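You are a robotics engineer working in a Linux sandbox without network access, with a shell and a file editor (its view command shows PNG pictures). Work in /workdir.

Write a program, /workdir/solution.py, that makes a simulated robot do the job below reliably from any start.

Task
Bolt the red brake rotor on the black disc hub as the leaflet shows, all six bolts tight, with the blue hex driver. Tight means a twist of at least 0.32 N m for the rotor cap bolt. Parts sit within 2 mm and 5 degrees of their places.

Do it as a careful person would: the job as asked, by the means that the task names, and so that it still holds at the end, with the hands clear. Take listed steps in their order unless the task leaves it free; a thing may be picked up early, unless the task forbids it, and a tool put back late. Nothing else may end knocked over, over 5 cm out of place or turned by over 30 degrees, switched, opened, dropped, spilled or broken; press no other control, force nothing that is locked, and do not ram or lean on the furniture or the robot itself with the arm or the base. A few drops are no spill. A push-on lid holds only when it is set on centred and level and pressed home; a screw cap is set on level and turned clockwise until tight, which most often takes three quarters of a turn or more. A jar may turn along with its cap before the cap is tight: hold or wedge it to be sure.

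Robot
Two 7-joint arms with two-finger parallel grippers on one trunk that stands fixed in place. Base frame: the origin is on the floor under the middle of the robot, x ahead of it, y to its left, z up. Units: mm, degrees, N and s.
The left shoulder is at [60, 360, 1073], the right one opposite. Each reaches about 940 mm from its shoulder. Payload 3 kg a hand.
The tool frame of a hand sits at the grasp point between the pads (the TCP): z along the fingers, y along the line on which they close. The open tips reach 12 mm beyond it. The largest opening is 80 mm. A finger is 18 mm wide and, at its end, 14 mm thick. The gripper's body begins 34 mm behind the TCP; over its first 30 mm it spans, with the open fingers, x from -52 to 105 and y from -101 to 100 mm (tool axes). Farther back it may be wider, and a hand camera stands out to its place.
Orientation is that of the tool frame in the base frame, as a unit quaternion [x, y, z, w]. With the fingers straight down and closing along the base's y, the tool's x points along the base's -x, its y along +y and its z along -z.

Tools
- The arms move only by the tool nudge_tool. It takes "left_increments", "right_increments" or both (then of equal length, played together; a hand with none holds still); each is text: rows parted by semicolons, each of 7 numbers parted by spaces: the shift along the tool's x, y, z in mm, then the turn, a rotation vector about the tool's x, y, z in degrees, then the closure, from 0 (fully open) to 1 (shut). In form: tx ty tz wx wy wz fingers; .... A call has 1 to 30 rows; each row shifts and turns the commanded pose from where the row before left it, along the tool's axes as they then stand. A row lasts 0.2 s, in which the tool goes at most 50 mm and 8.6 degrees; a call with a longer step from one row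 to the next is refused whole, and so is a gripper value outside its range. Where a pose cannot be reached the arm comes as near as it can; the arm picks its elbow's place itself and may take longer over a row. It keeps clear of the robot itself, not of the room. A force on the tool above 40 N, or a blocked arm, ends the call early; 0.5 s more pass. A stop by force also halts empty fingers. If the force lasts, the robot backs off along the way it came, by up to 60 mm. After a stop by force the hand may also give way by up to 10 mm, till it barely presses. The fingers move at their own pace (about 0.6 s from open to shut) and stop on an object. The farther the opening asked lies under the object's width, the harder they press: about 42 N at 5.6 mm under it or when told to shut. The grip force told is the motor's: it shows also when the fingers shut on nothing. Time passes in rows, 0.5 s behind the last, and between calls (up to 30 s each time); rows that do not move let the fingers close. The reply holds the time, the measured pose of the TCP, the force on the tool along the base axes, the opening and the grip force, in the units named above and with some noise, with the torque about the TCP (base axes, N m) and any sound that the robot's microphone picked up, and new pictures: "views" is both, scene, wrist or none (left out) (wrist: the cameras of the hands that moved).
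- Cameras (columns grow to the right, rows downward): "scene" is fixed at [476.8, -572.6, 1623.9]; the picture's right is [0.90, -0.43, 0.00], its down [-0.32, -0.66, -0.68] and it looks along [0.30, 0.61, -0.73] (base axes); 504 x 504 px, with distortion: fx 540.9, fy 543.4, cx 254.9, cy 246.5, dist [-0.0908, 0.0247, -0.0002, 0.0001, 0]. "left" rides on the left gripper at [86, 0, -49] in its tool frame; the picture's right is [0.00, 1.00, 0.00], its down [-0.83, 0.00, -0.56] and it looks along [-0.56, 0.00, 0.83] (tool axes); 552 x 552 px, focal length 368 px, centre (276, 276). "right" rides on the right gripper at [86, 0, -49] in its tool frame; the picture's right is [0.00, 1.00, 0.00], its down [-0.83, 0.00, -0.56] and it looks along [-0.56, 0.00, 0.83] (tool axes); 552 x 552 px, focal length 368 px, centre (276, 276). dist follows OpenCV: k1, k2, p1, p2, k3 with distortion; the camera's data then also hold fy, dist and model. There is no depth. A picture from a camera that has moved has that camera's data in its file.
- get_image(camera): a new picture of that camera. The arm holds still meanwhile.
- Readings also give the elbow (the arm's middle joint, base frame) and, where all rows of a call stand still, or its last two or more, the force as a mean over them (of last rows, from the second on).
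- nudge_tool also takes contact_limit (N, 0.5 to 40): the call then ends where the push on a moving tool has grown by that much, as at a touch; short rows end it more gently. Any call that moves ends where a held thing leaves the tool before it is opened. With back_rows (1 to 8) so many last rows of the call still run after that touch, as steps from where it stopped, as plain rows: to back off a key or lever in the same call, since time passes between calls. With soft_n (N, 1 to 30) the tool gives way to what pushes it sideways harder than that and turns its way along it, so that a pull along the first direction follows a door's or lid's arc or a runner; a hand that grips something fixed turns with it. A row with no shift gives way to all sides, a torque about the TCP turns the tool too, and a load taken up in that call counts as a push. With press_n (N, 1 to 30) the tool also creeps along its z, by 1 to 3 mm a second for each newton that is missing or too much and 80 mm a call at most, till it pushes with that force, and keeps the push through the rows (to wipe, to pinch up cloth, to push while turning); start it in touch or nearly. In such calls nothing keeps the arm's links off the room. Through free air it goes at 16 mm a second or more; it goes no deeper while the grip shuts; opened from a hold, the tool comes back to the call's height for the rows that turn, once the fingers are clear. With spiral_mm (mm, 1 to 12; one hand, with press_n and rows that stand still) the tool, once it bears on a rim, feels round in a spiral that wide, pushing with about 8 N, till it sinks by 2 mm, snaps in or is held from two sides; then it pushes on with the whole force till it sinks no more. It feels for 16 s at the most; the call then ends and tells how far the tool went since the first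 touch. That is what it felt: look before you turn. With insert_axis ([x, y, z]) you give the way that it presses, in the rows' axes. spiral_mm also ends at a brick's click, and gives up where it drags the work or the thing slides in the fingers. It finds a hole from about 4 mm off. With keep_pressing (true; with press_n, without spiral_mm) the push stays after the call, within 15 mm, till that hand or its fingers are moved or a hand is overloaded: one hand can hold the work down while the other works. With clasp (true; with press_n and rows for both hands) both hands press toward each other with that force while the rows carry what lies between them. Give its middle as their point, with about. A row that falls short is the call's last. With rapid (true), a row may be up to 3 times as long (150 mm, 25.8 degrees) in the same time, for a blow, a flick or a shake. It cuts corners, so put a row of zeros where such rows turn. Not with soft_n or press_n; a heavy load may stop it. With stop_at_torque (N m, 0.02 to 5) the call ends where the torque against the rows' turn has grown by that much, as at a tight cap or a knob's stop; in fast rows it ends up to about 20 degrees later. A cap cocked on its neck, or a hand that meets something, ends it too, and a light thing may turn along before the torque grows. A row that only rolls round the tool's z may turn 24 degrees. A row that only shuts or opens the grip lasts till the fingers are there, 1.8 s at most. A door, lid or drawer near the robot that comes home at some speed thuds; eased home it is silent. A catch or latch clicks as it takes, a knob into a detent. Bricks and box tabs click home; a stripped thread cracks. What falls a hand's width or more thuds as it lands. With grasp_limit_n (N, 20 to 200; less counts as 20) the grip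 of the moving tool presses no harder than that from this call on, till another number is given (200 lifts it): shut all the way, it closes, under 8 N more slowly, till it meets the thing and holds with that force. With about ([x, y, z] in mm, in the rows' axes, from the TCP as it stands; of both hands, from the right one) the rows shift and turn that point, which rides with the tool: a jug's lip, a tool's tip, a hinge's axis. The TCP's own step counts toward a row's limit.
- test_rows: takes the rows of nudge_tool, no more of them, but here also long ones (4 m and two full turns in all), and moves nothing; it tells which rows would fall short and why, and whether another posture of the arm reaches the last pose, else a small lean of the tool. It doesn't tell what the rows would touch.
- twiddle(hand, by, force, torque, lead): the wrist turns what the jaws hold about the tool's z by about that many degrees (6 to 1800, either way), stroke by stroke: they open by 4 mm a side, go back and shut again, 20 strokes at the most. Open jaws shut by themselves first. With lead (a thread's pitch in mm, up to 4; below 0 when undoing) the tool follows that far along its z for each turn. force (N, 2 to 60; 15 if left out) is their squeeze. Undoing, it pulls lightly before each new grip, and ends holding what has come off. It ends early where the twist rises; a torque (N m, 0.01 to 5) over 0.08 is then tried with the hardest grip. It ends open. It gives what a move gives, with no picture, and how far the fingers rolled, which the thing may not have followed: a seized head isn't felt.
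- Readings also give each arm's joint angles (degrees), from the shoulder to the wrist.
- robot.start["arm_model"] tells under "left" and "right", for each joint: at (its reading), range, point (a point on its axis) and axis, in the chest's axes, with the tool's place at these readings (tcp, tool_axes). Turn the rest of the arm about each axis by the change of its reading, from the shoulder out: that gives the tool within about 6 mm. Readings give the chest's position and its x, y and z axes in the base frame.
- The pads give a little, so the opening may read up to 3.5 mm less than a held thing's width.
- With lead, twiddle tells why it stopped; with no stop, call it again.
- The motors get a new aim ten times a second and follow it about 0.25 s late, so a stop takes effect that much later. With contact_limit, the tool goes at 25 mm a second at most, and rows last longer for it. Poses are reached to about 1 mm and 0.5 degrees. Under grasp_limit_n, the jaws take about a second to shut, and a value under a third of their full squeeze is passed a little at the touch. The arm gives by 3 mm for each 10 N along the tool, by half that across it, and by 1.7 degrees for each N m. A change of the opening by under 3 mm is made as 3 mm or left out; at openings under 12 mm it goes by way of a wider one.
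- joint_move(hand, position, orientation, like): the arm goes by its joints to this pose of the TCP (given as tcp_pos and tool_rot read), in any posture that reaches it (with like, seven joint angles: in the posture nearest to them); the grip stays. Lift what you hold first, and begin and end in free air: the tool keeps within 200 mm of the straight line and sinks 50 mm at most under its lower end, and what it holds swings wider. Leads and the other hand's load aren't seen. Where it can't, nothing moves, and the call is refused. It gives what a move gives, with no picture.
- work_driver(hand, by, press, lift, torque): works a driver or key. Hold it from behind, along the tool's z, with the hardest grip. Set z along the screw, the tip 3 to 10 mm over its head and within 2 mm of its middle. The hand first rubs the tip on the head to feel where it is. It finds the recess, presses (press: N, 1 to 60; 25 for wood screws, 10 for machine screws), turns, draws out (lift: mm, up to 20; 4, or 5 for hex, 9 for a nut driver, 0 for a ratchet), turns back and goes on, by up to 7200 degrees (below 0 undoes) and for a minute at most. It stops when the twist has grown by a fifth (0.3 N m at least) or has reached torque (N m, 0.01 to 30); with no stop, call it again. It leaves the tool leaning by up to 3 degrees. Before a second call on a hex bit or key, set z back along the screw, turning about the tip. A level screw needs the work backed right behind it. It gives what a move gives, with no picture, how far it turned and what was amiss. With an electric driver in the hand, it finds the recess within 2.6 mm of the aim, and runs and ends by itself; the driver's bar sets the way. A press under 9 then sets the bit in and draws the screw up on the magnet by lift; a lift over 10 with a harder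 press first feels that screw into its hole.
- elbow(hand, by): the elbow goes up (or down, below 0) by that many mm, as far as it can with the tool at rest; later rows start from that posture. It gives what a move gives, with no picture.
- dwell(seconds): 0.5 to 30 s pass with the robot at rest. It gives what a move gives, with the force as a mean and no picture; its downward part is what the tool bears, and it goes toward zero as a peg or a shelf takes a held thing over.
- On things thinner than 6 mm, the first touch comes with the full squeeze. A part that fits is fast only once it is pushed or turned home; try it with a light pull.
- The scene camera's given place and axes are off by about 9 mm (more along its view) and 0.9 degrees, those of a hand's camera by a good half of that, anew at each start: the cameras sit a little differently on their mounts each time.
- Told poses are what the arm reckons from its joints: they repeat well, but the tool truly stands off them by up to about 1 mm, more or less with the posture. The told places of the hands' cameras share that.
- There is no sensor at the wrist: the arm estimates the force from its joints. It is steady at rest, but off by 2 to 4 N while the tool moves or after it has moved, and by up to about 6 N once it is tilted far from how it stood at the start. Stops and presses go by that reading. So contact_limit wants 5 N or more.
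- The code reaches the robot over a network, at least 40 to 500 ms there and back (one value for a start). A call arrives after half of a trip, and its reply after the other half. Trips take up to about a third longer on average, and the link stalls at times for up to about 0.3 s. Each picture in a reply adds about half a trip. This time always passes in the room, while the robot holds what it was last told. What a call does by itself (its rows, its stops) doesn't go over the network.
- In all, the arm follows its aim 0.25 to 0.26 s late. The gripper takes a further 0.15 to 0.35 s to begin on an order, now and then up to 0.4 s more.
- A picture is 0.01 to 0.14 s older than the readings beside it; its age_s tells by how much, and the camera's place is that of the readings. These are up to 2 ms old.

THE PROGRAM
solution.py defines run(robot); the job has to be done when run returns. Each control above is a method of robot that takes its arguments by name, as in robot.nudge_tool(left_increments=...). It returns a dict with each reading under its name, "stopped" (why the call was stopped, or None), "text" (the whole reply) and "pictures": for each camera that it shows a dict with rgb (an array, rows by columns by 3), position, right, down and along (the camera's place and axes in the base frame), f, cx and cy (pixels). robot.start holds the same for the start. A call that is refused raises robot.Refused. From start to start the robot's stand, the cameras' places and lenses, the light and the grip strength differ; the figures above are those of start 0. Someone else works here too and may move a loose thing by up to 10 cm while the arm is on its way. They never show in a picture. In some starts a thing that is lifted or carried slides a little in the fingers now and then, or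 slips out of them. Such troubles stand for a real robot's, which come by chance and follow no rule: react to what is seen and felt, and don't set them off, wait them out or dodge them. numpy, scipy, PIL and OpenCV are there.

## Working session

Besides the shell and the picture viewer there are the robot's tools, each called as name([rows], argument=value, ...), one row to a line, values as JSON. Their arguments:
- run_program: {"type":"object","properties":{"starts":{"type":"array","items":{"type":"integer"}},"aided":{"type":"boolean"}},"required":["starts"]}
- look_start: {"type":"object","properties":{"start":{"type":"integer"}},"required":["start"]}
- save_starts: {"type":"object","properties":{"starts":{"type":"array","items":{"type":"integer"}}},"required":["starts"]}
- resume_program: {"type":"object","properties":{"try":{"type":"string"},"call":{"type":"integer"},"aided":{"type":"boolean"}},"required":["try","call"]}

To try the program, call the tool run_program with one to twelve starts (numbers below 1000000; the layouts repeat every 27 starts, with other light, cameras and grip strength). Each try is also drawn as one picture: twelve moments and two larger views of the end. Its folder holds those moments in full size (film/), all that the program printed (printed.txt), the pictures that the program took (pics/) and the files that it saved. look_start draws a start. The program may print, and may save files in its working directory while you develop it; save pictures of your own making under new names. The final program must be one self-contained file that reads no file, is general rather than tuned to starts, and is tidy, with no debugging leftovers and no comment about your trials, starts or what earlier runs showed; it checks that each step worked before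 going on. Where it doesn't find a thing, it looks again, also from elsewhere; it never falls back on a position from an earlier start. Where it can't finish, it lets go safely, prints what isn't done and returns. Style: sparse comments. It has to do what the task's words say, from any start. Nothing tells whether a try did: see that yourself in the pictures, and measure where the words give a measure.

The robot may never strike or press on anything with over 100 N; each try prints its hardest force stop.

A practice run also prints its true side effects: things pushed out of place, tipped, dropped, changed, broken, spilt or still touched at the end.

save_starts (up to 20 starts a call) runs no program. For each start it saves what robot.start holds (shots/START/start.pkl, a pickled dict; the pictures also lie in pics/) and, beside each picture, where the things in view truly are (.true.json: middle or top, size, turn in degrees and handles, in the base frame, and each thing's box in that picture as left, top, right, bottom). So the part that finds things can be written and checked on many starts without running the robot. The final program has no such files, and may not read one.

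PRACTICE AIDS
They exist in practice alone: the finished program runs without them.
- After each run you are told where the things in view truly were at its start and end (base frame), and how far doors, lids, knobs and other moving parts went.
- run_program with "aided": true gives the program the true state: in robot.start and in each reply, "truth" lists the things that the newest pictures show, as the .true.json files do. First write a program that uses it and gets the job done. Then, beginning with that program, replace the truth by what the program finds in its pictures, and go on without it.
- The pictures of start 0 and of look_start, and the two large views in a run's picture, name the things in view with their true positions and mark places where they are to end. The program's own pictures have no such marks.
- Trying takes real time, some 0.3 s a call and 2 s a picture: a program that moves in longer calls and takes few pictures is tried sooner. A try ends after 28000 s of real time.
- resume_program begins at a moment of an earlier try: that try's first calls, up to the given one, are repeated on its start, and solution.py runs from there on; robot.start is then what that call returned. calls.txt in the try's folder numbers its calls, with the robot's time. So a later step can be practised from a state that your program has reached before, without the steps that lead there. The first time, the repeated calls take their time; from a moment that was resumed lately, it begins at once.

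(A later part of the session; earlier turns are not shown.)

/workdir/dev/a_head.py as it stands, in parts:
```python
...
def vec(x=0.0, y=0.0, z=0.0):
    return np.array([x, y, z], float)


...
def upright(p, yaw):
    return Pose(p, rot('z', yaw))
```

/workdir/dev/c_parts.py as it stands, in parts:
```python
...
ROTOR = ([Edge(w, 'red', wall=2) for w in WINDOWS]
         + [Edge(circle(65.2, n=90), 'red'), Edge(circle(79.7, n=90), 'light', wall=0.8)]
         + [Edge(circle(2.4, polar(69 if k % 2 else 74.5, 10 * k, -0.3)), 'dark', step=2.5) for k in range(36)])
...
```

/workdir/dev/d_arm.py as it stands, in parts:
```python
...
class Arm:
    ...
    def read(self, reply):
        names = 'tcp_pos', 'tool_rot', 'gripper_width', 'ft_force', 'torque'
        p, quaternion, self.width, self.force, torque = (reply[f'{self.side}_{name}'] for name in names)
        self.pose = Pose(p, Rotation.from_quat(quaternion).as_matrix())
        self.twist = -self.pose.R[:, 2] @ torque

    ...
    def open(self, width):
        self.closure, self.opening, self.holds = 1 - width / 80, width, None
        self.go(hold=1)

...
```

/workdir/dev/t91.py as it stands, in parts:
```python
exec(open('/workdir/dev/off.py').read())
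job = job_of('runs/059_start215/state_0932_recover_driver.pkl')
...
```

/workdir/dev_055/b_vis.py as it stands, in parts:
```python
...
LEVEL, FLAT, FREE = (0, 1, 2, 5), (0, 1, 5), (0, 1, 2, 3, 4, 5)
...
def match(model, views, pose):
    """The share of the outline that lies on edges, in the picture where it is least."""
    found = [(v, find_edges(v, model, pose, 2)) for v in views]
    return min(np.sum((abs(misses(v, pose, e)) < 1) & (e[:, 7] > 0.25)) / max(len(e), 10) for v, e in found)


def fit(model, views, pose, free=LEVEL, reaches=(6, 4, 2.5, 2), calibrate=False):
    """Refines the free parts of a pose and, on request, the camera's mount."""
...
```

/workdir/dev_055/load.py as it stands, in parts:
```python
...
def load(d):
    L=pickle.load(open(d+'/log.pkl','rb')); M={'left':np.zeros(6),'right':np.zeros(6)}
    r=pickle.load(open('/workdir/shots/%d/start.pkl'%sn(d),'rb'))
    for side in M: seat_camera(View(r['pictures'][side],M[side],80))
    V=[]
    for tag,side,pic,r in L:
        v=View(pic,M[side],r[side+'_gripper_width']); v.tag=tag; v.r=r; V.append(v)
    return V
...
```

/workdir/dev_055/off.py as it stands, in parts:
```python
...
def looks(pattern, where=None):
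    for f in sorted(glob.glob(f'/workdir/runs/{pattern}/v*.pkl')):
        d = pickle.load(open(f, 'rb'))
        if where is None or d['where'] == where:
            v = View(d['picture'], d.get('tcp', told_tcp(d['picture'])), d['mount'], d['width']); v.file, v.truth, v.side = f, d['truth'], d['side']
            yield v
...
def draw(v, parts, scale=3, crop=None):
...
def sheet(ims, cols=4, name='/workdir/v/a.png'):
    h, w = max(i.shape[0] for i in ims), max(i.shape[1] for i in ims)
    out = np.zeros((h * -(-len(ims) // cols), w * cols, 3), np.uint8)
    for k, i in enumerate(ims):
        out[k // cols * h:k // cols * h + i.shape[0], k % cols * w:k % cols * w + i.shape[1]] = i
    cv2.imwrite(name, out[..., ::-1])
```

```bash
cd /workdir; grep -H "retrieve .* True" runs/05[3-9]*/trace.txt | cut -c6-170; echo; grep -H "TROUBLE" runs/05[5-9]*/trace.txt | grep -v "start219\|start215\|start214" | cut -c6-170; cat dev/drop.py dev/h_driver2.py; cat resume.sh
```

```text
053_start189/trace.txt: 193  364.3 retrieve 38 True [<707.78 -168.94 821.69 y178.72 t0.00> <689.41 -172.91 846.11 y90.00 t61.83>]
053_start189/trace.txt: 428  904.0 retrieve 63 True [<710.40 -188.27 821.70 y154.89 t0.00> <689.40 -174.07 846.09 y90.00 t63.03>]
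053_start189/trace.txt: 527 1102.1 retrieve 18 True [<689.76 -185.58 839.45 y-90.80 t0.00> <689.43 -173.98 846.05 y90.00 t63.46>]
053_start190/trace.txt: 229  525.3 retrieve 54 True [<625.20 -241.97 821.67 y166.52 t0.00> <589.81 -223.46 845.78 y90.00 t61.46>]
053_start190/trace.txt: 331  745.9 retrieve 342 True [<671.61 -45.04 949.30 y-29.64 t0.00> <587.99 -225.51 845.48 y-110.00 t0.33>]
053_start190/trace.txt: 463 1038.8 retrieve 52 True [<620.14 -219.69 822.23 y179.34 t0.00> <587.28 -217.99 845.62 y-40.00 t63.28>]
053_start191/trace.txt: 160  291.6 retrieve 10 True [<668.86 -91.04 828.71 y11.86 t40.00> <640.23 -220.71 846.22 y90.00 t39.33>]
053_start191/trace.txt: 259  492.9 retrieve 2 True [<661.40 -128.60 828.61 y-173.48 t22.00> <640.60 -218.53 846.11 y-100.00 t22.16>]
053_start191/trace.txt: 358  692.5 retrieve 37 True [<641.07 -211.33 841.24 y84.17 t20.00> <640.23 -222.66 844.84 y90.00 t60.81>]
053_start192/trace.txt: 143  240.4 retrieve 2 True [<693.65 -145.39 829.35 y-167.29 t28.00> <640.37 -269.22 846.84 y-90.00 t27.51>]
053_start192/trace.txt: 306  589.2 retrieve 51 True [<672.76 -271.50 822.37 y-178.55 t0.00> <637.91 -267.65 845.37 y-40.00 t63.17>]
053_start192/trace.txt: 551 1180.6 retrieve 52 True [<663.03 -269.68 822.36 y176.51 t0.00> <639.91 -272.98 845.62 y80.00 t60.23>]
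053_start193/trace.txt: 198  411.8 retrieve 42 True [<694.89 -288.94 821.62 y-105.87 t0.00> <736.96 -267.24 845.39 y-40.00 t62.89>]
053_start193/trace.txt: 336  704.1 retrieve 61 True [<760.72 -293.26 821.61 y175.57 t0.00> <739.32 -273.17 845.32 y80.00 t62.68>]
053_start193/trace.txt: 435  906.0 retrieve 6 True [<726.03 -97.78 829.25 y-105.54 t28.00> <740.17 -268.95 846.74 y-90.00 t27.30>]
053_start194/trace.txt: 215  375.7 retrieve 131 True [<685.47 -212.54 846.11 y-119.84 t0.00> <689.38 -224.83 845.51 y-110.00 t0.25>]
053_start194/trace.txt: 357  677.0 retrieve 54 True [<735.13 -261.01 823.04 y-139.45 t0.00> <691.14 -223.46 845.59 y90.00 t63.26>]
053_start194/trace.txt: 667 1460.8 retrieve 48 True [<710.05 -220.25 819.82 y171.92 t0.00> <690.25 -225.00 845.77 y90.00 t61.18>]
053_start194/trace.txt: 915 2038.5 retrieve 50 True [<714.50 -221.24 820.07 y-176.55 t0.00> <691.01 -224.92 845.82 y90.00 t60.53>]
053_start195/trace.txt: 312  685.3 retrieve 49 True [<734.58 -171.71 821.80 y-10.49 t0.00> <689.64 -174.08 846.10 y90.00 t63.47>]
053_start195/trace.txt: 557 1365.8 retrieve 92 True [<676.98 -230.78 812.44 y114.20 t0.00> <689.66 -173.71 846.28 y90.00 t61.45>]
053_start197/trace.txt: 160  292.5 retrieve 336 True [<689.73 -35.41 949.73 y-13.97 t0.00> <638.12 -225.26 845.10 y-110.00 t0.25>]
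053_start197/trace.txt: 412  860.8 retrieve 48 True [<661.03 -220.01 821.58 y-178.77 t0.00> <639.82 -223.59 845.32 y90.00 t62.19>]
054_start170/trace.txt: 164  357.9 retrieve 2 True [<752.21 -101.86 836.64 y-44.09 t0.00> <741.23 -168.61 915.91 y-10.00 t75.06>]
054_start171/trace.txt: 169  286.3 retrieve 189 True [<674.33 -295.40 827.00 y-178.01 t22.00> <748.15 -229.95 896.92 y80.00 t68.04>]
054_start173/trace.txt: 169  318.7 retrieve 197 True [<720.29 -248.33 825.77 y178.53 t10.00> <791.41 -170.39 899.99 y-0.00 t80.28>]
055_start176/trace.txt: 226  418.7 retrieve 182 True [<713.44 -299.78 825.20 y-4.32 t0.00> <748.43 -228.17 923.76 y-100.00 t90.00>]
055_start176/trace.txt: 276  511.9 retrieve 146 True [<676.32 -297.81 826.71 y-4.44 t22.00> <748.18 -229.59 896.33 y80.00 t68.07>]
055_start184/trace.txt: 311  700.6 retrieve 150 True [<699.25 -264.48 825.68 y-60.18 t0.00> <748.70 -228.94 924.14 y80.00 t89.87>]
056_start202/trace.txt: 583 1383.5 retrieve 24 True [<584.10 -278.50 812.29 y-98.09 t0.00> <638.27 -217.47 845.26 y-50.00 t63.18>]
057_start204/trace.txt: 586 1256.2 retrieve 104 True [<751.83 -347.96 812.45 y177.77 t0.00> <739.64 -272.35 846.16 y80.00 t60.12>]
058_start205/trace.txt: 482 1015.9 retrieve 95 True [<707.47 -295.77 812.04 y-55.09 t0.00> <686.82 -219.14 845.97 y-30.00 t61.48>]
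059_start219/trace.txt: 372  764.9 retrieve 13 True [<671.38 -131.26 829.63 y-170.54 t22.00> <641.25 -267.96 847.11 y-100.00 t21.61>]

055_start174/trace.txt: 159  285.8 ##### TROUBLE the driver is not in the fingers
055_start174/trace.txt: 197  350.6 ##### TROUBLE the driver was not found
055_start174/trace.txt: 235  412.2 ##### TROUBLE the driver was not found
055_start174/trace.txt: 273  473.9 ##### TROUBLE the driver was not found
055_start174/trace.txt: 311  535.9 ##### TROUBLE the driver was not found
055_start175/trace.txt:  68  133.0 ##### TROUBLE the rotor is not in the fingers
055_start175/trace.txt: 219  408.6 ##### TROUBLE the driver is not in the fingers
055_start175/trace.txt: 672 1527.5 ##### TROUBLE the driver is not in the fingers
055_start175/trace.txt: 966 2163.1 ##### TROUBLE the fallen part is not in the fingers
055_start175/trace.txt:1614 3590.6 ##### TROUBLE the fallen part is not in the fingers
055_start176/trace.txt: 157  284.0 ##### TROUBLE the driver is not in the fingers
055_start176/trace.txt: 235  437.2 ##### TROUBLE the fallen part is not in the fingers
055_start177/trace.txt: 174  310.9 ##### TROUBLE the driver is not in the fingers
055_start177/trace.txt: 212  372.6 ##### TROUBLE the driver was not found
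055_start177/trace.txt: 250  430.7 ##### TROUBLE the driver was not found
055_start177/trace.txt: 288  489.4 ##### TROUBLE the driver was not found
055_start177/trace.txt: 326  548.0 ##### TROUBLE the driver was not found
055_start178/trace.txt:  69  153.8 ##### TROUBLE the rotor is not in the fingers
055_start178/trace.txt: 221  462.6 ##### TROUBLE the driver is not in the fingers
055_start178/trace.txt: 329  723.1 ##### TROUBLE the right hand was stopped in row 16 (right hand): the force on the tool passed its limit at 40 N (the readings are 
055_start178/trace.txt: 466 1037.5 ##### TROUBLE the fallen part is not in the fingers
055_start178/trace.txt: 788 1784.6 ##### TROUBLE the fallen part is not in the fingers
055_start179/trace.txt: 147  275.3 ##### TROUBLE the driver is not in the fingers
055_start180/trace.txt: 162  279.3 ##### TROUBLE the driver is not in the fingers
055_start181/trace.txt: 148  280.1 ##### TROUBLE the driver is not in the fingers
055_start182/trace.txt: 163  304.5 ##### TROUBLE the driver is not in the fingers
055_start182/trace.txt: 201  368.8 ##### TROUBLE the driver was not found
055_start182/trace.txt: 239  429.6 ##### TROUBLE the driver was not found
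055_start182/trace.txt: 277  490.7 ##### TROUBLE the driver was not found
055_start182/trace.txt: 315  551.6 ##### TROUBLE the driver was not found
055_start183/trace.txt:  54  105.4 ##### TROUBLE the fingers do not come free of the hub
055_start183/trace.txt: 220  405.4 ##### TROUBLE the driver is not in the fingers
055_start183/trace.txt: 335  651.6 ##### TROUBLE the right hand was stopped in row 1 (right hand): the force on the tool passed its limit at 46 N (the readings are f
055_start183/trace.txt: 435  872.5 ##### TROUBLE the fallen part is not in the fingers
055_start183/trace.txt: 569 1157.2 ##### TROUBLE the fallen part is not in the fingers
055_start184/trace.txt: 147  314.8 ##### TROUBLE the driver is not in the fingers
055_start184/trace.txt: 206  447.4 ##### TROUBLE the fallen part is not in the fingers
055_start184/trace.txt: 618 1500.6 ##### TROUBLE the bolt does not enter its hole
055_start184/trace.txt: 694 1674.1 ##### TROUBLE the bolt does not enter its hole
055_start185/trace.txt: 165  295.6 ##### TROUBLE the driver is not in the fingers
055_start185/trace.txt: 203  357.9 ##### TROUBLE the driver was not found
055_start185/trace.txt: 241  416.8 ##### TROUBLE the driver was not found
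055_start185/trace.txt: 279  475.7 ##### TROUBLE the driver was not found
055_start185/trace.txt: 317  534.5 ##### TROUBLE the driver was not found
056_start201/trace.txt: 430  998.3 ##### TROUBLE the driver has slid in the fingers
056_start202/trace.txt: 158  309.3 ##### TROUBLE the driver is not in the fingers
056_start202/trace.txt: 416  905.1 ##### TROUBLE the bolt is not in the fingers
056_start204/trace.txt:  70  145.6 ##### TROUBLE the rotor is not in the fingers
056_start204/trace.txt: 120  233.5 ##### TROUBLE the rotor is not where it should be
056_start204/trace.txt: 482 1030.6 ##### TROUBLE the bolt is not in the fingers
056_start204/trace.txt: 534 1134.0 ##### TROUBLE there is no room for the hand where the part has fallen
056_start204/trace.txt: 586 1269.2 ##### TROUBLE there is no room for the hand where the part has fallen
056_start204/trace.txt: 638 1402.8 ##### TROUBLE there is no room for the hand where the part has fallen
056_start204/trace.txt: 690 1536.9 ##### TROUBLE there is no room for the hand where the part has fallen
056_start204/trace.txt: 742 1670.3 ##### TROUBLE there is no room for the hand where the part has fallen
056_start204/trace.txt: 794 1803.8 ##### TROUBLE there is no room for the hand where the part has fallen
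056_start204/trace.txt: 846 1937.0 ##### TROUBLE there is no room for the hand where the part has fallen
056_start204/trace.txt: 898 2070.8 ##### TROUBLE there is no room for the hand where the part has fallen
056_start204/trace.txt: 950 2204.3 ##### TROUBLE there is no room for the hand where the part has fallen
056_start205/trace.txt: 241  470.2 ##### TROUBLE the driver has slid in the fingers
056_start205/trace.txt: 272  516.1 ##### TROUBLE the driver does not enter its block
056_start205/trace.txt: 303  559.3 ##### TROUBLE the driver does not enter its block
056_start205/trace.txt: 334  603.5 ##### TROUBLE the driver does not enter its block
056_start205/trace.txt: 365  647.1 ##### TROUBLE the driver does not enter its block
056_start205/trace.txt: 397  691.9 ##### TROUBLE the driver does not enter its block
056_start205/trace.txt: 429  736.5 ##### TROUBLE the driver does not enter its block
056_start205/trace.txt: 458  776.8 ##### TROUBLE the driver does not enter its block
056_start205/trace.txt: 486  815.8 ##### TROUBLE the driver does not enter its block
056_start205/trace.txt: 516  857.4 ##### TROUBLE the driver does not enter its block
056_start205/trace.txt: 546  898.7 ##### TROUBLE the driver does not enter its block
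056_start205/trace.txt: 577  941.6 ##### TROUBLE the driver does not enter its block
056_start207/trace.txt:  68  118.5 ##### TROUBLE the rotor is not in the fingers
056_start209/trace.txt: 388  749.7 ##### TROUBLE the right hand was stopped in row 1 (right hand): the force on the tool passed its limit at 40 N (the readings are f
058_start205/trace.txt: 368  783.3 ##### TROUBLE the rotor is not where it should be
059_start213/trace.txt: 174  293.1 ##### TROUBLE the driver has slid in the fingers


# DROPS: {thing: how many times it is let go in mid-travel}
import random
_go = Arm.go
DROPPED = []
def go(self, *goals, **options):
    caller = sys._getframe(1)
    if not (caller.f_code.co_name == 'travel' and caller.f_back.f_code.co_name in ('mount_rotor', 'lower_bolt', 'tighten') and DROPS.get(self.holds, 0) > 0
            and caller.f_back.f_back.f_code.co_name != 'return_bolt' and random.random() < CHANCE):
        return _go(self, *goals, **options)
    DROPS[self.holds] -= 1
    rows = []
    self.send = lambda r, **o: rows.extend(r)
    _go(self, *goals, **options)
    del self.send
    at = random.randrange(0, max(1, min(len(rows) - 5, 13)))
    rows = rows[:at + 4]
    wide = 1 - (GRIP_WIDTHS[self.holds][1] + 6.5) / 80
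    text = '; '.join(' '.join(f'{v:.4f}' for v in (*row, 1.0 if i < at else wide)) for i, row in enumerate(rows))
    self.read(self.robot.nudge_tool(**{self.side + '_increments': text})); self.aim = self.pose
    dbg('DROPPED', self.holds, at, len(rows), self.pose)
    DROPPED.append(self.holds)
    _go(self, hold=2)
Arm.go = go
CHANCE = 1
DROPS = {'driver': 1}
PATIENCE = 5
#!/bin/bash
# resume.sh STATE_FILE [python lines file]: builds a solution that goes on from that state
cd /workdir
python3 - "$1" <<'PY' > /tmp/resume.py
import sys, base64
print("import base64\n_state = pickle.loads(base64.b64decode(%r))\nJob = lambda robot: restored(robot, _state)" % base64.b64encode(open(sys.argv[1], 'rb').read()))
PY
./build.sh /tmp/resume.py $2
```

```bash
cd /workdir; grep -h " depth " runs/05[5-9]*/trace.txt | awk '{print $4}' | sort -n | awk '{b=int($1*2+100)/2-50; c[b]++} END {for (k in c) print k, c[k]}' | sort -n; awk '$1>=85 && $1<=135' runs/059_start214/trace.txt | cut -c1-190 | grep -v "  look "
```

```text
-2.5 1
-2 1
-1.5 2
-1 16
-0.5 19
0 9
0.5 3
1 1
1.5 4
2 22
2.5 74
3 78
3.5 8
4 2
5 1
5.5 1
  86  152.2     r go 6 <576.40 114.70 1195.20 y175.76 t0.11> e [1.   0.06 0.77] f [0.00 0.10 1.60] tw -0.05 w 80.00 g 0.10  
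  88  154.6     r go 8 <666.40 -36.70 1012.40 y-141.34 t15.34> e [ 1.21 -0.12  0.19] f [0.10 -0.10 0.70] tw -0.03 w 80.00 g 0.10  
  90  157.6     r go 11 <685.50 4.70 1021.10 y149.04 t0.00> e [ 0.62  0.36 -0.18] f [0.00 -0.10 -0.30] tw -0.12 w 80.00 g 0.00  
  92  162.6     r go 21 <712.80 -24.90 1021.80 y-61.18 t0.11> e [ 0.1  -0.26  0.52] f [-1.10 -1.00 2.40] tw 0.06 w 80.00 g 0.00  
  94  165.7     r go 12 <722.70 -0.20 1021.00 y18.64 t0.26> e [ 0.35 -0.49 -0.28] f [-0.80 -0.80 1.30] tw 0.12 w 80.00 g 0.20  
  95  165.7 hunted <701.90 -2.21 930.83 y-15.82 t0.19>
  95  165.7 cal [ 0.78 -2.55  4.24 -0.41 -0.27 -0.4 ] [0.92 0.86 0.65 0.67]
  95  165.7 rotor <701.86 -2.13 931.62 y-17.43 t0.00>
  95  165.7 ===== mount_rotor
  95  165.7 plan 0 0 41.80 <739.90 -269.69 839.08 y169.93 t0.00> <705.52 -23.83 949.42 y99.57 t0.00>
  96  170.2     r go 1 <722.70 -0.20 1021.10 y18.64 t0.26> e [ 0.17 -0.24 -0.04] f [-0.80 -0.90 1.30] tw 0.10 w 13.70 g 0.00  
  97  176.9     r go 30 <740.50 -269.40 856.60 y170.36 t0.23> e [0.6  0.29 1.52] f [-0.80 -0.20 1.30] tw 0.05 w 13.70 g 0.10  
  98  177.9     r go 2 <740.30 -269.70 856.10 y170.37 t0.23> e [ 0.4  -0.01  1.02] f [-0.60 -0.60 0.80] tw 0.12 w 13.70 g 0.00  
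  99  177.9 seen rack <739.46 -200.10 826.28 y-0.03 t0.00> 0.87 moved [-0.52 -0.41  0.  ] tried 0
  99  177.9 seen bolt <739.60 -270.05 831.28 y0.00 t0.00> 0.85 moved [0.18 0.05 0.  ] tried 0
 100  179.5     r go 4 <739.70 -270.00 842.80 y169.90 t0.23> e [0.1  0.05 0.72] f [-0.70 -0.80 1.70] tw 0.06 w 13.70 g 0.10  
 101  182.0     r go 11 <740.10 -269.50 839.00 y169.90 t0.23> e [0. 0. 0.] f [-1.00 -1.10 2.00] tw 0.14 w 13.70 g 0.20 stopped in row 10 (right hand): the force on the tool changed by as muc
 102  183.8     r go 7 <740.10 -269.60 839.00 y169.90 t0.23> e [0. 0. 0.] f [-0.80 -1.30 2.20] tw 0.20 w 13.70 g 0.30 stopped in row 6 (right hand): the force on the tool changed by as much 
 102  183.8 felt [ 0.5   0.45 -0.08]
 103  184.6     r go 1 <739.90 -269.40 840.10 y169.90 t0.23> e [-0.2  0.2  0.3] f [-0.90 -1.20 1.20] tw 0.08 w 13.70 g 0.10  
 104  185.8     r go 1 <739.90 -269.40 840.20 y169.90 t0.23> e [-0.2  0.2  0.4] f [-0.90 -1.20 1.20] tw 0.09 w 7.00 g 32.10  
 105  186.6     r go 1 <739.90 -269.40 840.20 y169.90 t0.23> e [-0.2  0.2  0.4] f [-0.80 -1.20 1.20] tw 0.09 w 7.00 g 31.70  
 106  188.2     r go 5 <739.50 -269.30 852.70 y169.90 t0.23> e [-0.6  0.3 -0.1] f [-0.20 0.90 -0.20] tw -0.23 w 7.00 g 32.30  
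 106  188.2 ===== take_bolt
 107  192.2     r go 17 <704.80 -22.10 957.10 y99.49 t0.26> e [-0.58  0.92 -1.42] f [-0.40 -0.30 1.00] tw -0.10 w 7.00 g 31.70  
 108  192.2 seen rotor <701.85 -2.01 930.99 y-17.45 t0.00> 0.54 moved [-0.01  0.12 -0.64] tried 0
 108  192.2 seen bolt <704.53 -21.37 948.20 y-0.10 t0.33> 0.77 moved [-0.22  0.6   0.  ] tried 0
 109  193.6     r go 3 <706.30 -24.30 955.60 y99.49 t0.26> e [ 0.61  0.19 -0.28] f [-0.50 0.30 2.00] tw 0.16 w 7.00 g 32.20  
 110  194.8     r go 3 <706.30 -24.30 955.60 y99.49 t0.26> e [ 0.61  0.19 -0.28] f [-0.60 0.30 2.00] tw 0.14 w 7.00 g 31.80  
 111  196.1     r go 3 <705.20 -24.00 955.60 y99.49 t0.23> e [-0.49  0.49 -0.28] f [0.10 -0.10 1.80] tw 0.07 w 7.00 g 32.00  
 112  199.4     r go 15 <705.20 -23.80 951.30 y99.49 t0.23> e [0. 0. 0.] f [-0.40 0.30 2.10] tw 0.09 w 7.00 g 31.80 stopped in row 14 (right hand): the force on the tool changed by as much a
 113  201.2     r go 8 <705.10 -23.90 951.30 y99.98 t0.16> e [0. 0. 0.] f [-0.50 0.00 2.20] tw 0.03 w 7.00 g 31.70 stopped in row 6 (right hand): the force on the tool changed by as much as 
 113  201.2 depth 2.22 [-0.59  0.59 -1.58] <0.81 -0.06 8.89 y99.57 t0.00>
 114  202.7     r go 1 <705.10 -23.90 951.30 y99.98 t0.16> e [0. 0. 0.] f [-0.40 0.00 2.00] tw -0.04 w 13.90 g 0.10  
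 115  204.5     r go 6 <705.70 -24.20 973.60 y99.98 t0.16> e [ 0.6 -0.3  0.3] f [-1.10 0.50 0.70] tw -0.15 w 13.90 g 0.10  
 116  205.7     r go 3 <705.70 -24.20 972.20 y99.49 t0.16> e [0.01 0.29 0.32] f [-0.90 1.10 1.60] tw -0.02 w 13.90 g 0.20  
 117  205.7 seen rotor <701.75 -2.18 931.07 y-17.42 t0.00> 0.63 moved [-0.1  -0.17  0.08] tried 0
 117  205.7 seen bolt <706.05 -25.43 941.07 y0.00 t0.00> 0.35 moved [ 0.64 -1.56  0.  ] tried 0
 117  205.7 ===== start_bolt
 117  205.7 plan 0 0 38.01 <739.44 -242.10 839.08 y-170.03 t0.00> <718.71 11.84 948.87 y-140.42 t0.00>
 118  206.8     r go 1 <705.70 -24.20 972.30 y99.49 t0.16> e [0.   0.14 0.26] f [-1.00 1.10 1.60] tw -0.00 w 13.90 g 0.00  
 119  211.0     r go 18 <738.80 -242.60 854.60 y-170.24 t0.36> e [-0.64 -0.5  -0.48] f [0.90 -0.50 1.90] tw 0.11 w 13.90 g 0.10  
 120  211.0 seen rack <739.39 -200.00 826.28 y-0.05 t0.00> 0.82 moved [-0.07  0.1   0.  ] tried 0
 120  211.0 seen bolt <739.79 -241.84 831.28 y0.00 t0.00> 0.80 moved [0.44 0.16 0.  ] tried 0
 121  212.6     r go 4 <739.20 -242.00 841.60 y-170.24 t0.34> e [-0.59 -0.16 -0.48] f [-1.20 -0.30 2.00] tw 0.13 w 13.90 g 0.00  
 122  215.1     r go 11 <739.40 -241.80 839.20 y-170.24 t0.26> e [0. 0. 0.] f [-1.00 0.20 2.00] tw 0.06 w 13.90 g 0.00 stopped in row 9 (right hand): the force on the tool changed by as much
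 123  216.7     r go 7 <739.20 -241.90 839.30 y-170.24 t0.26> e [0. 0. 0.] f [-1.20 0.20 1.60] tw 0.03 w 13.90 g 0.00 stopped in row 5 (right hand): the force on the tool changed by as much 
 123  216.7 felt [-0.59 -0.06  0.22]
 124  217.6     r go 1 <739.20 -242.10 840.00 y-170.24 t0.34> e [ 0.  -0.2 -0.1] f [-1.70 0.10 1.00] tw -0.01 w 13.90 g 0.20  
 125  218.7     r go 1 <739.20 -242.10 839.90 y-170.24 t0.36> e [ 0.  -0.2 -0.2] f [-1.40 -0.60 0.70] tw 0.06 w 6.80 g 32.00  
 126  219.6     r go 1 <739.20 -242.10 839.90 y-170.24 t0.36> e [ 0.  -0.2 -0.2] f [-1.30 -0.70 0.60] tw 0.06 w 6.80 g 31.70  
 127  221.2     r go 5 <739.40 -242.00 852.60 y-170.24 t0.36> e [ 0.2 -0.1 -0.5] f [0.20 -0.40 0.10] tw -0.18 w 6.80 g 32.00  
 127  221.2 ===== take_bolt
 128  225.2     r go 17 <716.70 11.50 955.90 y-140.38 t0.16> e [-0.79  0.67 -1.47] f [-0.50 0.50 1.60] tw 0.12 w 6.80 g 32.40  
 129  225.2 seen rotor <701.73 -2.27 931.36 y-17.43 t0.00> 0.58 moved [-0.02 -0.1   0.29] tried 0
 129  225.2 seen bolt <715.64 10.87 947.60 y0.04 t0.14> 0.78 moved [-1.53 -0.99  0.  ] tried 0
 130  226.6     r go 3 <718.70 12.70 954.60 y-140.38 t0.16> e [-1.01  0.26 -1.06] f [-0.60 0.30 2.30] tw 0.15 w 6.80 g 32.10  
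 131  227.8     r go 3 <719.40 12.00 954.70 y-140.38 t0.16> e [-0.31 -0.44 -0.96] f [-0.90 0.70 2.10] tw 0.03 w 6.80 g 31.90  
 132  229.0     r go 3 <720.00 12.60 956.10 y-140.38 t0.16> e [0.29 0.16 0.44] f [-0.50 1.00 1.40] tw -0.11 w 6.80 g 31.70  
 133  231.8     r go 15 <719.80 12.70 953.30 y-140.38 t0.16> e [0. 0. 0.] f [-0.50 1.20 2.10] tw -0.03 w 6.80 g 32.00 stopped in row 10 (right hand): the force on the tool changed by as much
 134  233.7     r go 12 <719.90 12.60 953.30 y-140.38 t0.16> e [0. 0. 0.] f [-0.60 1.10 1.80] tw -0.05 w 6.80 g 32.00 stopped in row 6 (right hand): the force on the tool changed by as much 
 134  233.7 depth -0.93 [0.19 0.16 0.64] <1.23 0.10 8.30 y-140.42 t0.00>
 135  235.3     r go 5 <715.20 18.00 958.60 y-140.38 t0.16> e [-0.05  0.16 -0.06] f [-0.20 -0.30 0.40] tw 0.03 w 6.80 g 32.30  
```

```bash
cd /workdir; awk '$1>=135 && $1<=150' runs/059_start214/trace.txt | cut -c1-190; awk '$1>=39 && $1<=86' runs/059_start214/trace.txt | cut -c1-190 | grep -v " [lr] go\|  look"; grep -h "seen bolt" runs/05[69]*/trace.txt | awk '$7+0>938 && $7+0<945 {print $10, $12, $13}' | tr -d '[' | awk '{print $1, sqrt($2*$2+$3*$3)}' | sort -n | head -30
```

```text
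 135  235.3     r go 5 <715.20 18.00 958.60 y-140.38 t0.16> e [-0.05  0.16 -0.06] f [-0.20 -0.30 0.40] tw 0.03 w 6.80 g 32.30  
 136  238.7     r go 20 <715.40 18.10 953.40 y-140.38 t0.16> e [0. 0. 0.] f [-1.20 -0.40 1.80] tw 0.02 w 6.80 g 32.10 stopped in row 14 (right hand): the force on the tool changed by as much
 137  240.5     r go 12 <715.40 18.20 953.40 y-140.38 t0.26> e [0. 0. 0.] f [-0.50 -0.10 1.60] tw -0.01 w 6.80 g 32.40 stopped in row 6 (right hand): the force on the tool changed by as much
 137  240.5 flat -0.74 6.80
 138  242.9     r go 9 <719.30 11.20 958.00 y-140.38 t0.26> e [ 0.36 -0.61 -0.16] f [0.00 -0.90 1.60] tw 0.20 w 6.80 g 32.10  
 139  242.9     look 35 e [ 0.36 -0.61 -0.16] [-0.14  0.22  0.05]
 139  242.9 seen rotor <701.70 -2.12 931.27 y-17.45 t0.00> 0.58 moved [-0.03  0.15 -0.09] tried 0
 139  242.9 seen bolt <718.99 11.28 948.87 y0.05 t0.26> 0.67 moved [0.74 0.81 0.  ] tried 0
 140  244.3     r go 3 <718.50 11.70 956.80 y-140.38 t0.41> e [-0.36 -0.18  0.4 ] f [-0.60 -1.20 1.40] tw 0.02 w 6.80 g 31.80  
 141  247.9     r go 15 <718.40 12.20 947.80 y-140.38 t0.41> e [-0.46  0.32  0.4 ] f [-0.80 -1.10 2.80] tw 0.17 w 6.80 g 31.90  
 141  247.9 depth 5.60 [-0.46  0.32 -5.6 ] <0.15 0.13 9.14 y-140.42 t0.00>
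 142  249.4     r go 1 <718.40 12.20 947.80 y-140.38 t0.41> e [-0.46  0.32  0.4 ] f [-0.70 -1.30 2.80] tw 0.18 w 13.80 g 0.10  
 143  251.4     r go 6 <718.60 12.10 969.60 y-140.38 t0.41> e [ 0.2 -0.1 -0.2] f [-0.90 -0.30 0.50] tw -0.20 w 13.80 g 0.10  
 144  252.6     r go 3 <718.50 12.10 972.40 y-140.38 t0.41> e [-0.36  0.22 -0.  ] f [-0.60 -0.60 0.50] tw -0.14 w 13.80 g 0.00  
 145  252.6     look 36 e [-0.36  0.22 -0.  ] [ 0.25 -0.07  0.05]
 145  252.6 seen rotor <701.84 -2.18 931.21 y-17.46 t0.00> 0.67 moved [ 0.14 -0.06 -0.06] tried 0
 145  252.6 seen bolt <718.74 13.07 941.21 y0.00 t0.00> 0.24 moved [-0.06  1.24  0.  ] tried 0
 145  252.6 ##### TROUBLE the bolt is not where it should be
 145  252.6 ===== trouble
 148  253.9     l go 1 <399.40 399.50 1149.80 y179.89 t0.26> e [0.4 0.8 0.8] f [0.30 0.70 0.50] tw 0.03 w 26.80 g 0.00  
 149  254.7     l go 1 <400.50 400.60 1150.30 y179.89 t0.32> e [0.5 0.6 0.3] f [0.60 0.40 0.90] tw 0.01 w 26.80 g 0.10  
 150  256.4     l go 1 <400.60 400.60 1150.30 y179.89 t0.32> e [0.6 0.6 0.3] f [0.80 0.40 0.90] tw 0.01 w 67.80 g 0.10  
  39   62.4 hub <834.83 -29.86 929.76 y-29.90 t0.00> 0.98 0.64
  39   62.4 hub <834.83 -29.86 929.76 y-29.90 t0.00>
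  39   62.4 ===== survey
  39   62.4 place [702.83  -2.86 929.76] 3.38
  42   67.5 seen hub <835.52 -29.54 929.62 y-29.90 t0.00> 0.61 moved [ 0.68  0.32 -0.14] tried 0
  48   80.6 borne 19.70 38.40
  56  101.3 ===== move_hub
  61  110.8 hub <702.67 -4.42 929.04 y-30.37 t0.00> 0.96 0.66
  63  112.2 grip <-68.09 -20.82 2.00 y107.00 t0.00> -8.29 -8.29
  65  114.9 seen rotor <810.24 140.81 838.33 y-9.90 t0.10> 0.78 moved [ 0.44  0.77 -0.38] tried 0
  71  124.5 seen rotor <702.65 -3.99 959.97 y-30.12 t0.50> 0.66 moved [-0.43 -0.07 -0.97] tried 0
  73  127.3 seen rotor <702.23 -4.66 936.91 y-30.57 t0.40> 0.69 moved [ 0.01 -0.13 -0.22] tried 0
  76  133.9 set -0.70 <703.01 -4.78 930.34 y-30.42 t0.39>
  82  144.3 mounted <702.05 -2.17 931.76 y-30.45 t0.12> 0.49 <702.56 -2.90 929.04 y-30.37 t0.00> 0.91 <702.67 -4.42 929.04 y-30.37 t0.00>
0.24 1.24145
0.35 0.64
0.47 0.466154
0.53 0.6
0.59 0.414005
0.65 1.13283
0.65 1.20304
0.71 0.61
0.71 0.85
0.71 0.968969
0.71 1.06944
0.76 0.47
0.76 0.870057
0.76 0.966644
0.76 0.98
0.76 1.0024
0.76 1.1304
0.76 1.13508
0.76 1.23037
0.76 1.24908
0.76 1.35015
0.76 1.43892
0.82 0.41
0.82 0.506063
0.82 0.612944
0.82 0.645368
0.82 0.82
0.82 0.867295
0.82 0.902441
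0.82 0.909725
```

```bash
cd /workdir; awk '$1>=48 && $1<=86' runs/059_start214/trace.txt | cut -c1-170; cat > dev/t92.py <<'E'
exec(open('/workdir/dev/off.py').read())
import sys
run = sys.argv[1]; ns = list(map(int, sys.argv[2:]))
ims = []
for n in ns:
    d = pickle.load(open(f'runs/{run}/v{n:03d}.pkl', 'rb'))
    im = d['picture']['rgb'].astype(np.uint8).copy()
    cv2.putText(im, str(n), (5, 25), 0, 0.8, (255, 255, 0), 2)
    ims.append(im)
sheet(ims, 3)
E
```

```text
  48   80.6     r go 18 <824.30 -35.00 916.70 y-157.05 t39.60> e [ 1.98  0.16 -7.39] f [0.00 0.00 -20.10] tw 0.08 w 38.40 g 1.80  
  48   80.6 borne 19.70 38.40
  49   85.8     r go 23 <711.20 -28.10 917.30 y-157.14 t39.59> e [ 2.24 -0.85 -6.93] f [1.20 -0.40 -19.40] tw -0.01 w 38.40 g 1.90  
  50   87.6     r go 6 <711.10 -1.60 918.10 y-157.14 t39.59> e [ 2.14 -1.35 -6.13] f [-1.00 -0.20 -18.90] tw 0.10 w 38.40 g 2.20  
  51   93.0     r go 24 <690.30 -9.90 898.90 y-157.32 t39.72> e [ 3.42 -0.24 -5.19] f [1.40 0.30 -16.70] tw 0.07 w 38.50 g 1.60  
  52   94.7     r go 5 <685.60 -12.50 895.40 y-157.05 t39.87> e [ 2.4  -1.28  0.31] f [-0.20 0.50 0.60] tw 0.09 w 37.90 g 0.00  
  53   95.9     r go 3 <683.80 -11.40 894.10 y-157.17 t39.82> e [ 0.6  -0.18 -0.99] f [-0.70 0.00 1.00] tw 0.10 w 37.90 g 0.20  
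  54   97.1     r go 3 <683.90 -11.40 895.20 y-156.53 t39.90> e [ 0.7  -0.18  0.11] f [-0.50 0.60 0.60] tw -0.05 w 37.90 g 0.10  
  55   98.3     r go 1 <683.90 -11.50 895.10 y-156.61 t39.89> e [ 0.35 -0.19 -0.05] f [-0.60 0.70 0.60] tw -0.05 w 80.00 g 0.10  
  56  101.3     r go 12 <656.90 -23.00 929.50 y-156.61 t39.89> e [ 0.31 -0.44 -0.06] f [-0.80 0.20 1.00] tw -0.11 w 80.00 g 0.00  
  56  101.3 ===== move_hub
  57  104.5     r go 13 <400.10 -400.40 1151.00 y179.77 t0.32> e [ 0.1 -0.4  1. ] f [1.10 0.40 1.00] tw 0.03 w 80.00 g 0.00  
  58  107.9     l go 14 <680.20 -3.20 1017.80 y-179.32 t7.91> e [-0.41 -0.13 -1.44] f [1.30 0.70 0.80] tw 0.12 w 68.00 g 0.00  
  59  107.9     look 17 e [-0.41 -0.13 -1.44] [0.08 0.05 0.25]
  60  110.8     l go 10 <691.90 16.00 1019.20 y120.62 t8.05> e [ 0.36 -0.28 -0.04] f [1.00 0.40 -0.60] tw 0.04 w 68.00 g 0.00  
  61  110.8     look 18 e [ 0.36 -0.28 -0.04] [ 0.05 -0.46  0.18]
  61  110.8 hub <702.67 -4.42 929.04 y-30.37 t0.00> 0.96 0.66
  62  112.2     l go 1 <692.00 16.20 1019.20 y120.73 t7.75> e [ 0.28  0.06 -0.02] f [0.00 1.20 -0.20] tw -0.05 w 28.10 g 0.10  
  63  112.2 grip <-68.09 -20.82 2.00 y107.00 t0.00> -8.29 -8.29
  64  114.9     l go 9 <739.10 131.80 871.00 y96.97 t0.23> e [-0.03  0.5   0.29] f [0.20 -0.40 -1.90] tw 0.07 w 28.10 g 0.10  
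  65  114.9     look 19 e [-0.03  0.5   0.29] [-0.22  0.23 -0.09]
  65  114.9 seen rotor <810.24 140.81 838.33 y-9.90 t0.10> 0.78 moved [ 0.44  0.77 -0.38] tried 0
  66  117.3     l go 8 <739.90 132.50 840.30 y96.97 t0.23> e [ 0.31  0.48 -0.16] f [0.50 0.60 1.50] tw 0.02 w 28.10 g 0.10  
  67  118.5     l go 1 <739.80 132.10 840.60 y96.89 t0.26> e [0.21 0.08 0.14] f [1.40 -0.50 2.10] tw -0.04 w 17.80 g 31.80  
  68  119.3     l go 1 <739.70 132.10 840.50 y96.89 t0.26> e [0.11 0.08 0.04] f [1.70 -0.50 2.20] tw -0.06 w 17.80 g 31.90  
  69  120.9     l go 5 <739.90 132.80 860.40 y96.97 t0.11> e [ 0.28  0.78 -0.06] f [0.90 -0.30 -1.50] tw 0.05 w 17.80 g 32.00  
  70  124.5     l go 15 <633.80 12.50 963.00 y76.68 t0.00> e [ 0.4   0.46 -0.04] f [-0.10 0.10 -0.10] tw 0.01 w 17.80 g 31.80  
  71  124.5     look 20 e [ 0.4   0.46 -0.04] [-0.05  0.06  0.04]
  71  124.5 seen rotor <702.65 -3.99 959.97 y-30.12 t0.50> 0.66 moved [-0.43 -0.07 -0.97] tried 0
  72  127.3     l go 10 <633.50 12.50 940.10 y76.19 t0.49> e [-0.37  0.15  0.49] f [-0.70 -2.10 -2.20] tw 0.10 w 17.80 g 31.70  
  73  127.3     look 21 e [-0.37  0.15  0.49] [ 0.19  0.29 -0.22]
  73  127.3 seen rotor <702.23 -4.66 936.91 y-30.57 t0.40> 0.69 moved [ 0.01 -0.13 -0.22] tried 0
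  74  128.8     l go 3 <634.00 12.30 938.60 y76.19 t0.47> e [ 0.14 -0.2   0.37] f [-1.10 -1.70 -1.50] tw 0.04 w 17.80 g 31.90  
  75  131.9     l go 15 <633.70 12.50 933.70 y76.36 t0.77> e [0. 0. 0.] f [1.20 -0.50 0.10] tw 0.05 w 17.80 g 32.30 stopped in row 13 (left hand): the force on the tool c
  76  133.9     l go 7 <634.20 12.20 932.60 y76.36 t0.95> e [ 0.34 -0.3   2.87] f [-0.30 0.20 4.90] tw 0.10 w 17.80 g 31.60  
  76  133.9 set -0.70 <703.01 -4.78 930.34 y-30.42 t0.39>
  77  135.9     l go 1 <634.20 12.30 932.50 y76.36 t0.95> e [ 0.34 -0.2   2.77] f [1.00 0.00 -0.30] tw 0.08 w 26.80 g 0.10  
  78  137.5     l go 5 <633.70 12.00 954.40 y76.36 t0.83> e [-0.16 -0.5  -0.33] f [1.70 0.80 -1.60] tw -0.13 w 26.80 g 0.20  
  79  141.5     l go 17 <672.60 -5.10 1034.20 y-179.56 t5.06> e [ 0.08 -0.45 -0.86] f [0.50 -0.50 -0.80] tw -0.01 w 26.80 g 0.10  
  80  141.5     look 22 e [ 0.08 -0.45 -0.86] [ 0.21  0.07 -0.03]
  81  144.3     l go 10 <688.00 21.10 1035.50 y120.51 t4.56> e [ 0.61 -0.47  0.44] f [0.10 -0.30 -0.80] tw -0.01 w 26.80 g 0.00  
  82  144.3     look 23 e [ 0.61 -0.47  0.44] [0.31 0.16 0.13]
  82  144.3 mounted <702.05 -2.17 931.76 y-30.45 t0.12> 0.49 <702.56 -2.90 929.04 y-30.37 t0.00> 0.91 <702.67 -4.42 929.04 y-30.37 t0.00>
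  83  147.4     l go 11 <399.00 398.70 1149.00 y179.89 t0.57> e [-1.  -1.3 -1. ] f [-1.10 0.80 0.90] tw 0.01 w 26.80 g 0.00  
  84  150.2     r go 11 <582.80 -46.70 1195.00 y-161.11 t0.11> e [ 0.8  -0.83  0.57] f [0.10 1.00 0.40] tw 0.08 w 80.00 g 0.10  
  85  150.2     look 24 e [ 0.8  -0.83  0.57] [-0.14  0.1  -0.03]
  86  152.2     r go 6 <576.40 114.70 1195.20 y175.76 t0.11> e [1.   0.06 0.77] f [0.00 0.10 1.60] tw -0.05 w 80.00 g 0.10  
```

```bash
cd /workdir; python3 dev/t92.py 059_start214 18 21 22 23 26 27
```

```text
(no output)
```

View /workdir/v/a.png

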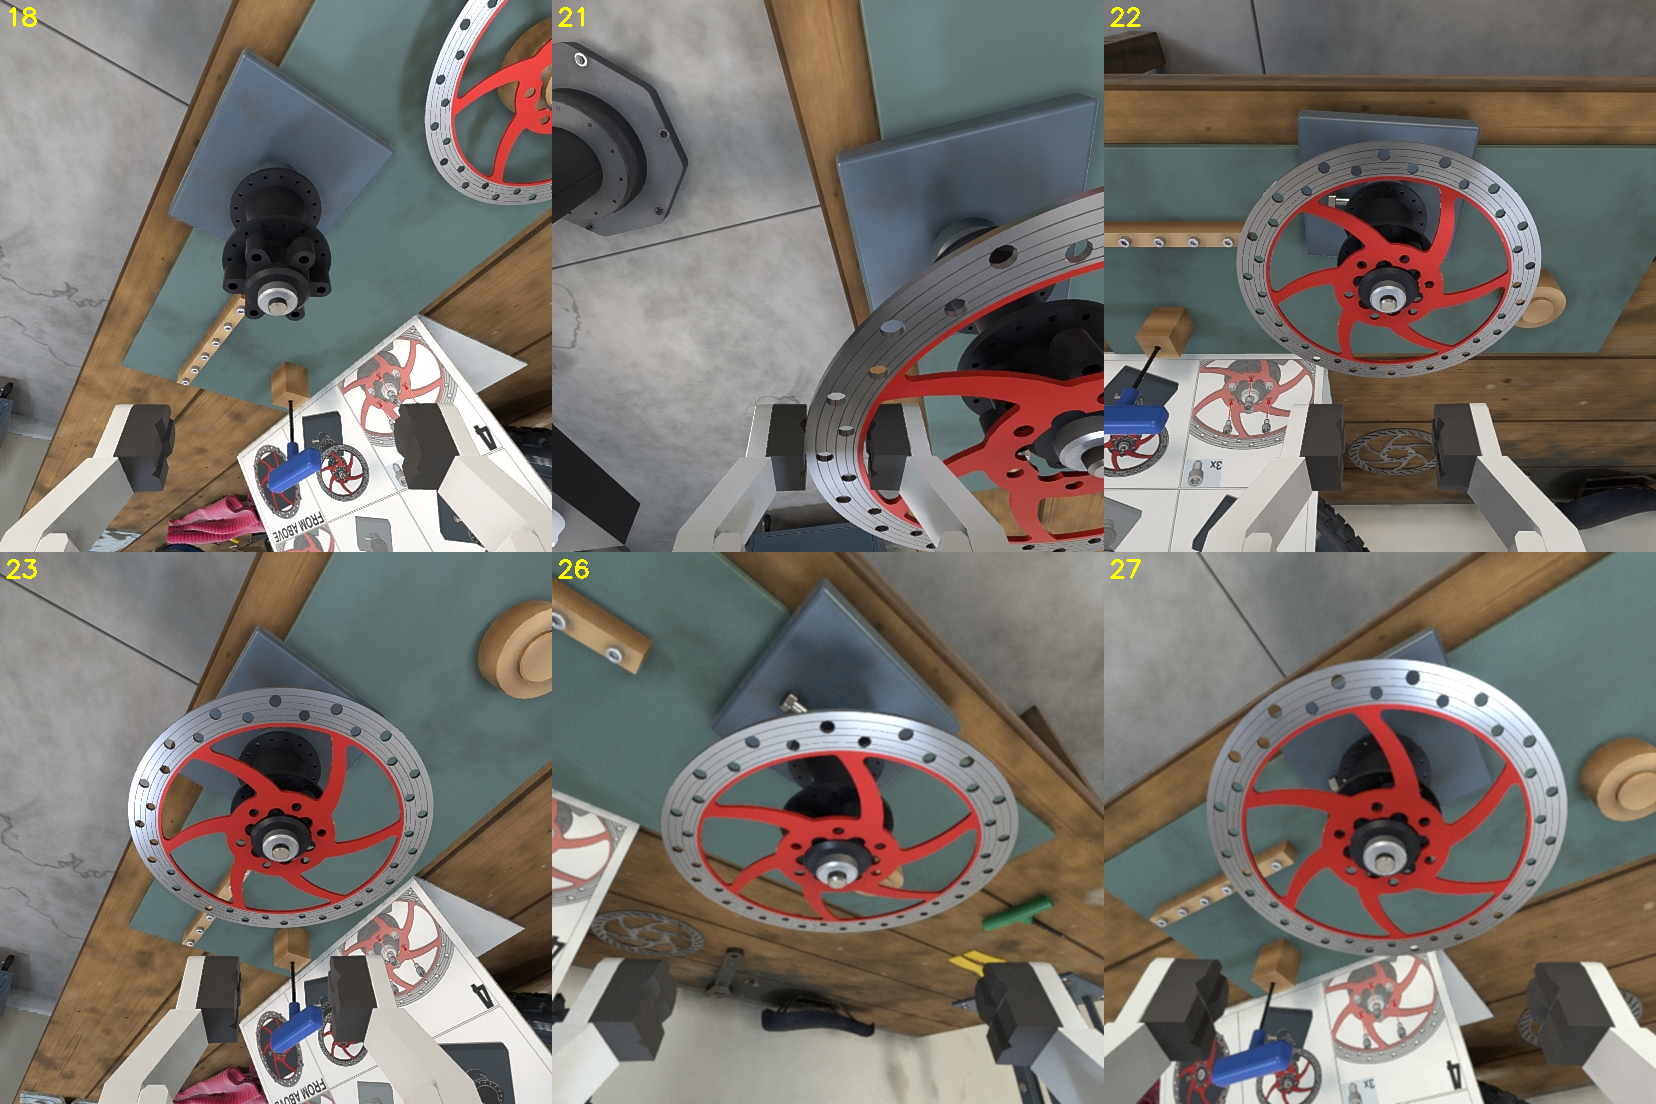

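```bash
cd /workdir; cat > dev/t93.py <<'E'
exec(open('/workdir/dev/off.py').read())
vs = list(looks('059_start214'))
ims = []
for n in (22, 23, 26, 27, 28, 29, 31, 32, 34, 36):
    v = vs[n]; v.mount = vs[23 if v.side == 'left' else 36].mount
    fits = [fit(ROTOR, [v], upright(vec(702, -2.2, 931.5), yaw), FREE) for yaw in range(-34, -8, 3)]
    p = max(fits, key=lambda p: match(ROTOR, [v], p))
    print(n, v.side, p, '%.2f' % match(ROTOR, [v], p))
    ims.append(draw(v, [], 4, (p.p, 70)))
sheet(ims, 4)
E
python3 dev/t93.py
```

```text
22 left <702.13 -2.16 931.65 y-17.31 t0.09> 0.93
23 left <702.16 -2.20 931.81 y-17.31 t0.17> 0.93
26 right <702.05 -1.93 931.47 y-17.44 t0.11> 0.90
27 right <701.79 -2.10 931.52 y-17.41 t0.10> 0.89
28 right <701.99 -2.31 931.75 y-17.43 t0.14> 0.67
29 right <701.78 -2.17 931.51 y-17.38 t0.24> 0.65
31 right <701.85 -1.97 930.89 y-17.47 t0.23> 0.57
32 right <701.76 -2.16 931.01 y-17.45 t0.19> 0.63
34 right <701.72 -2.30 931.23 y-17.38 t0.20> 0.59
36 right <701.81 -2.18 931.15 y-17.44 t0.13> 0.67
```

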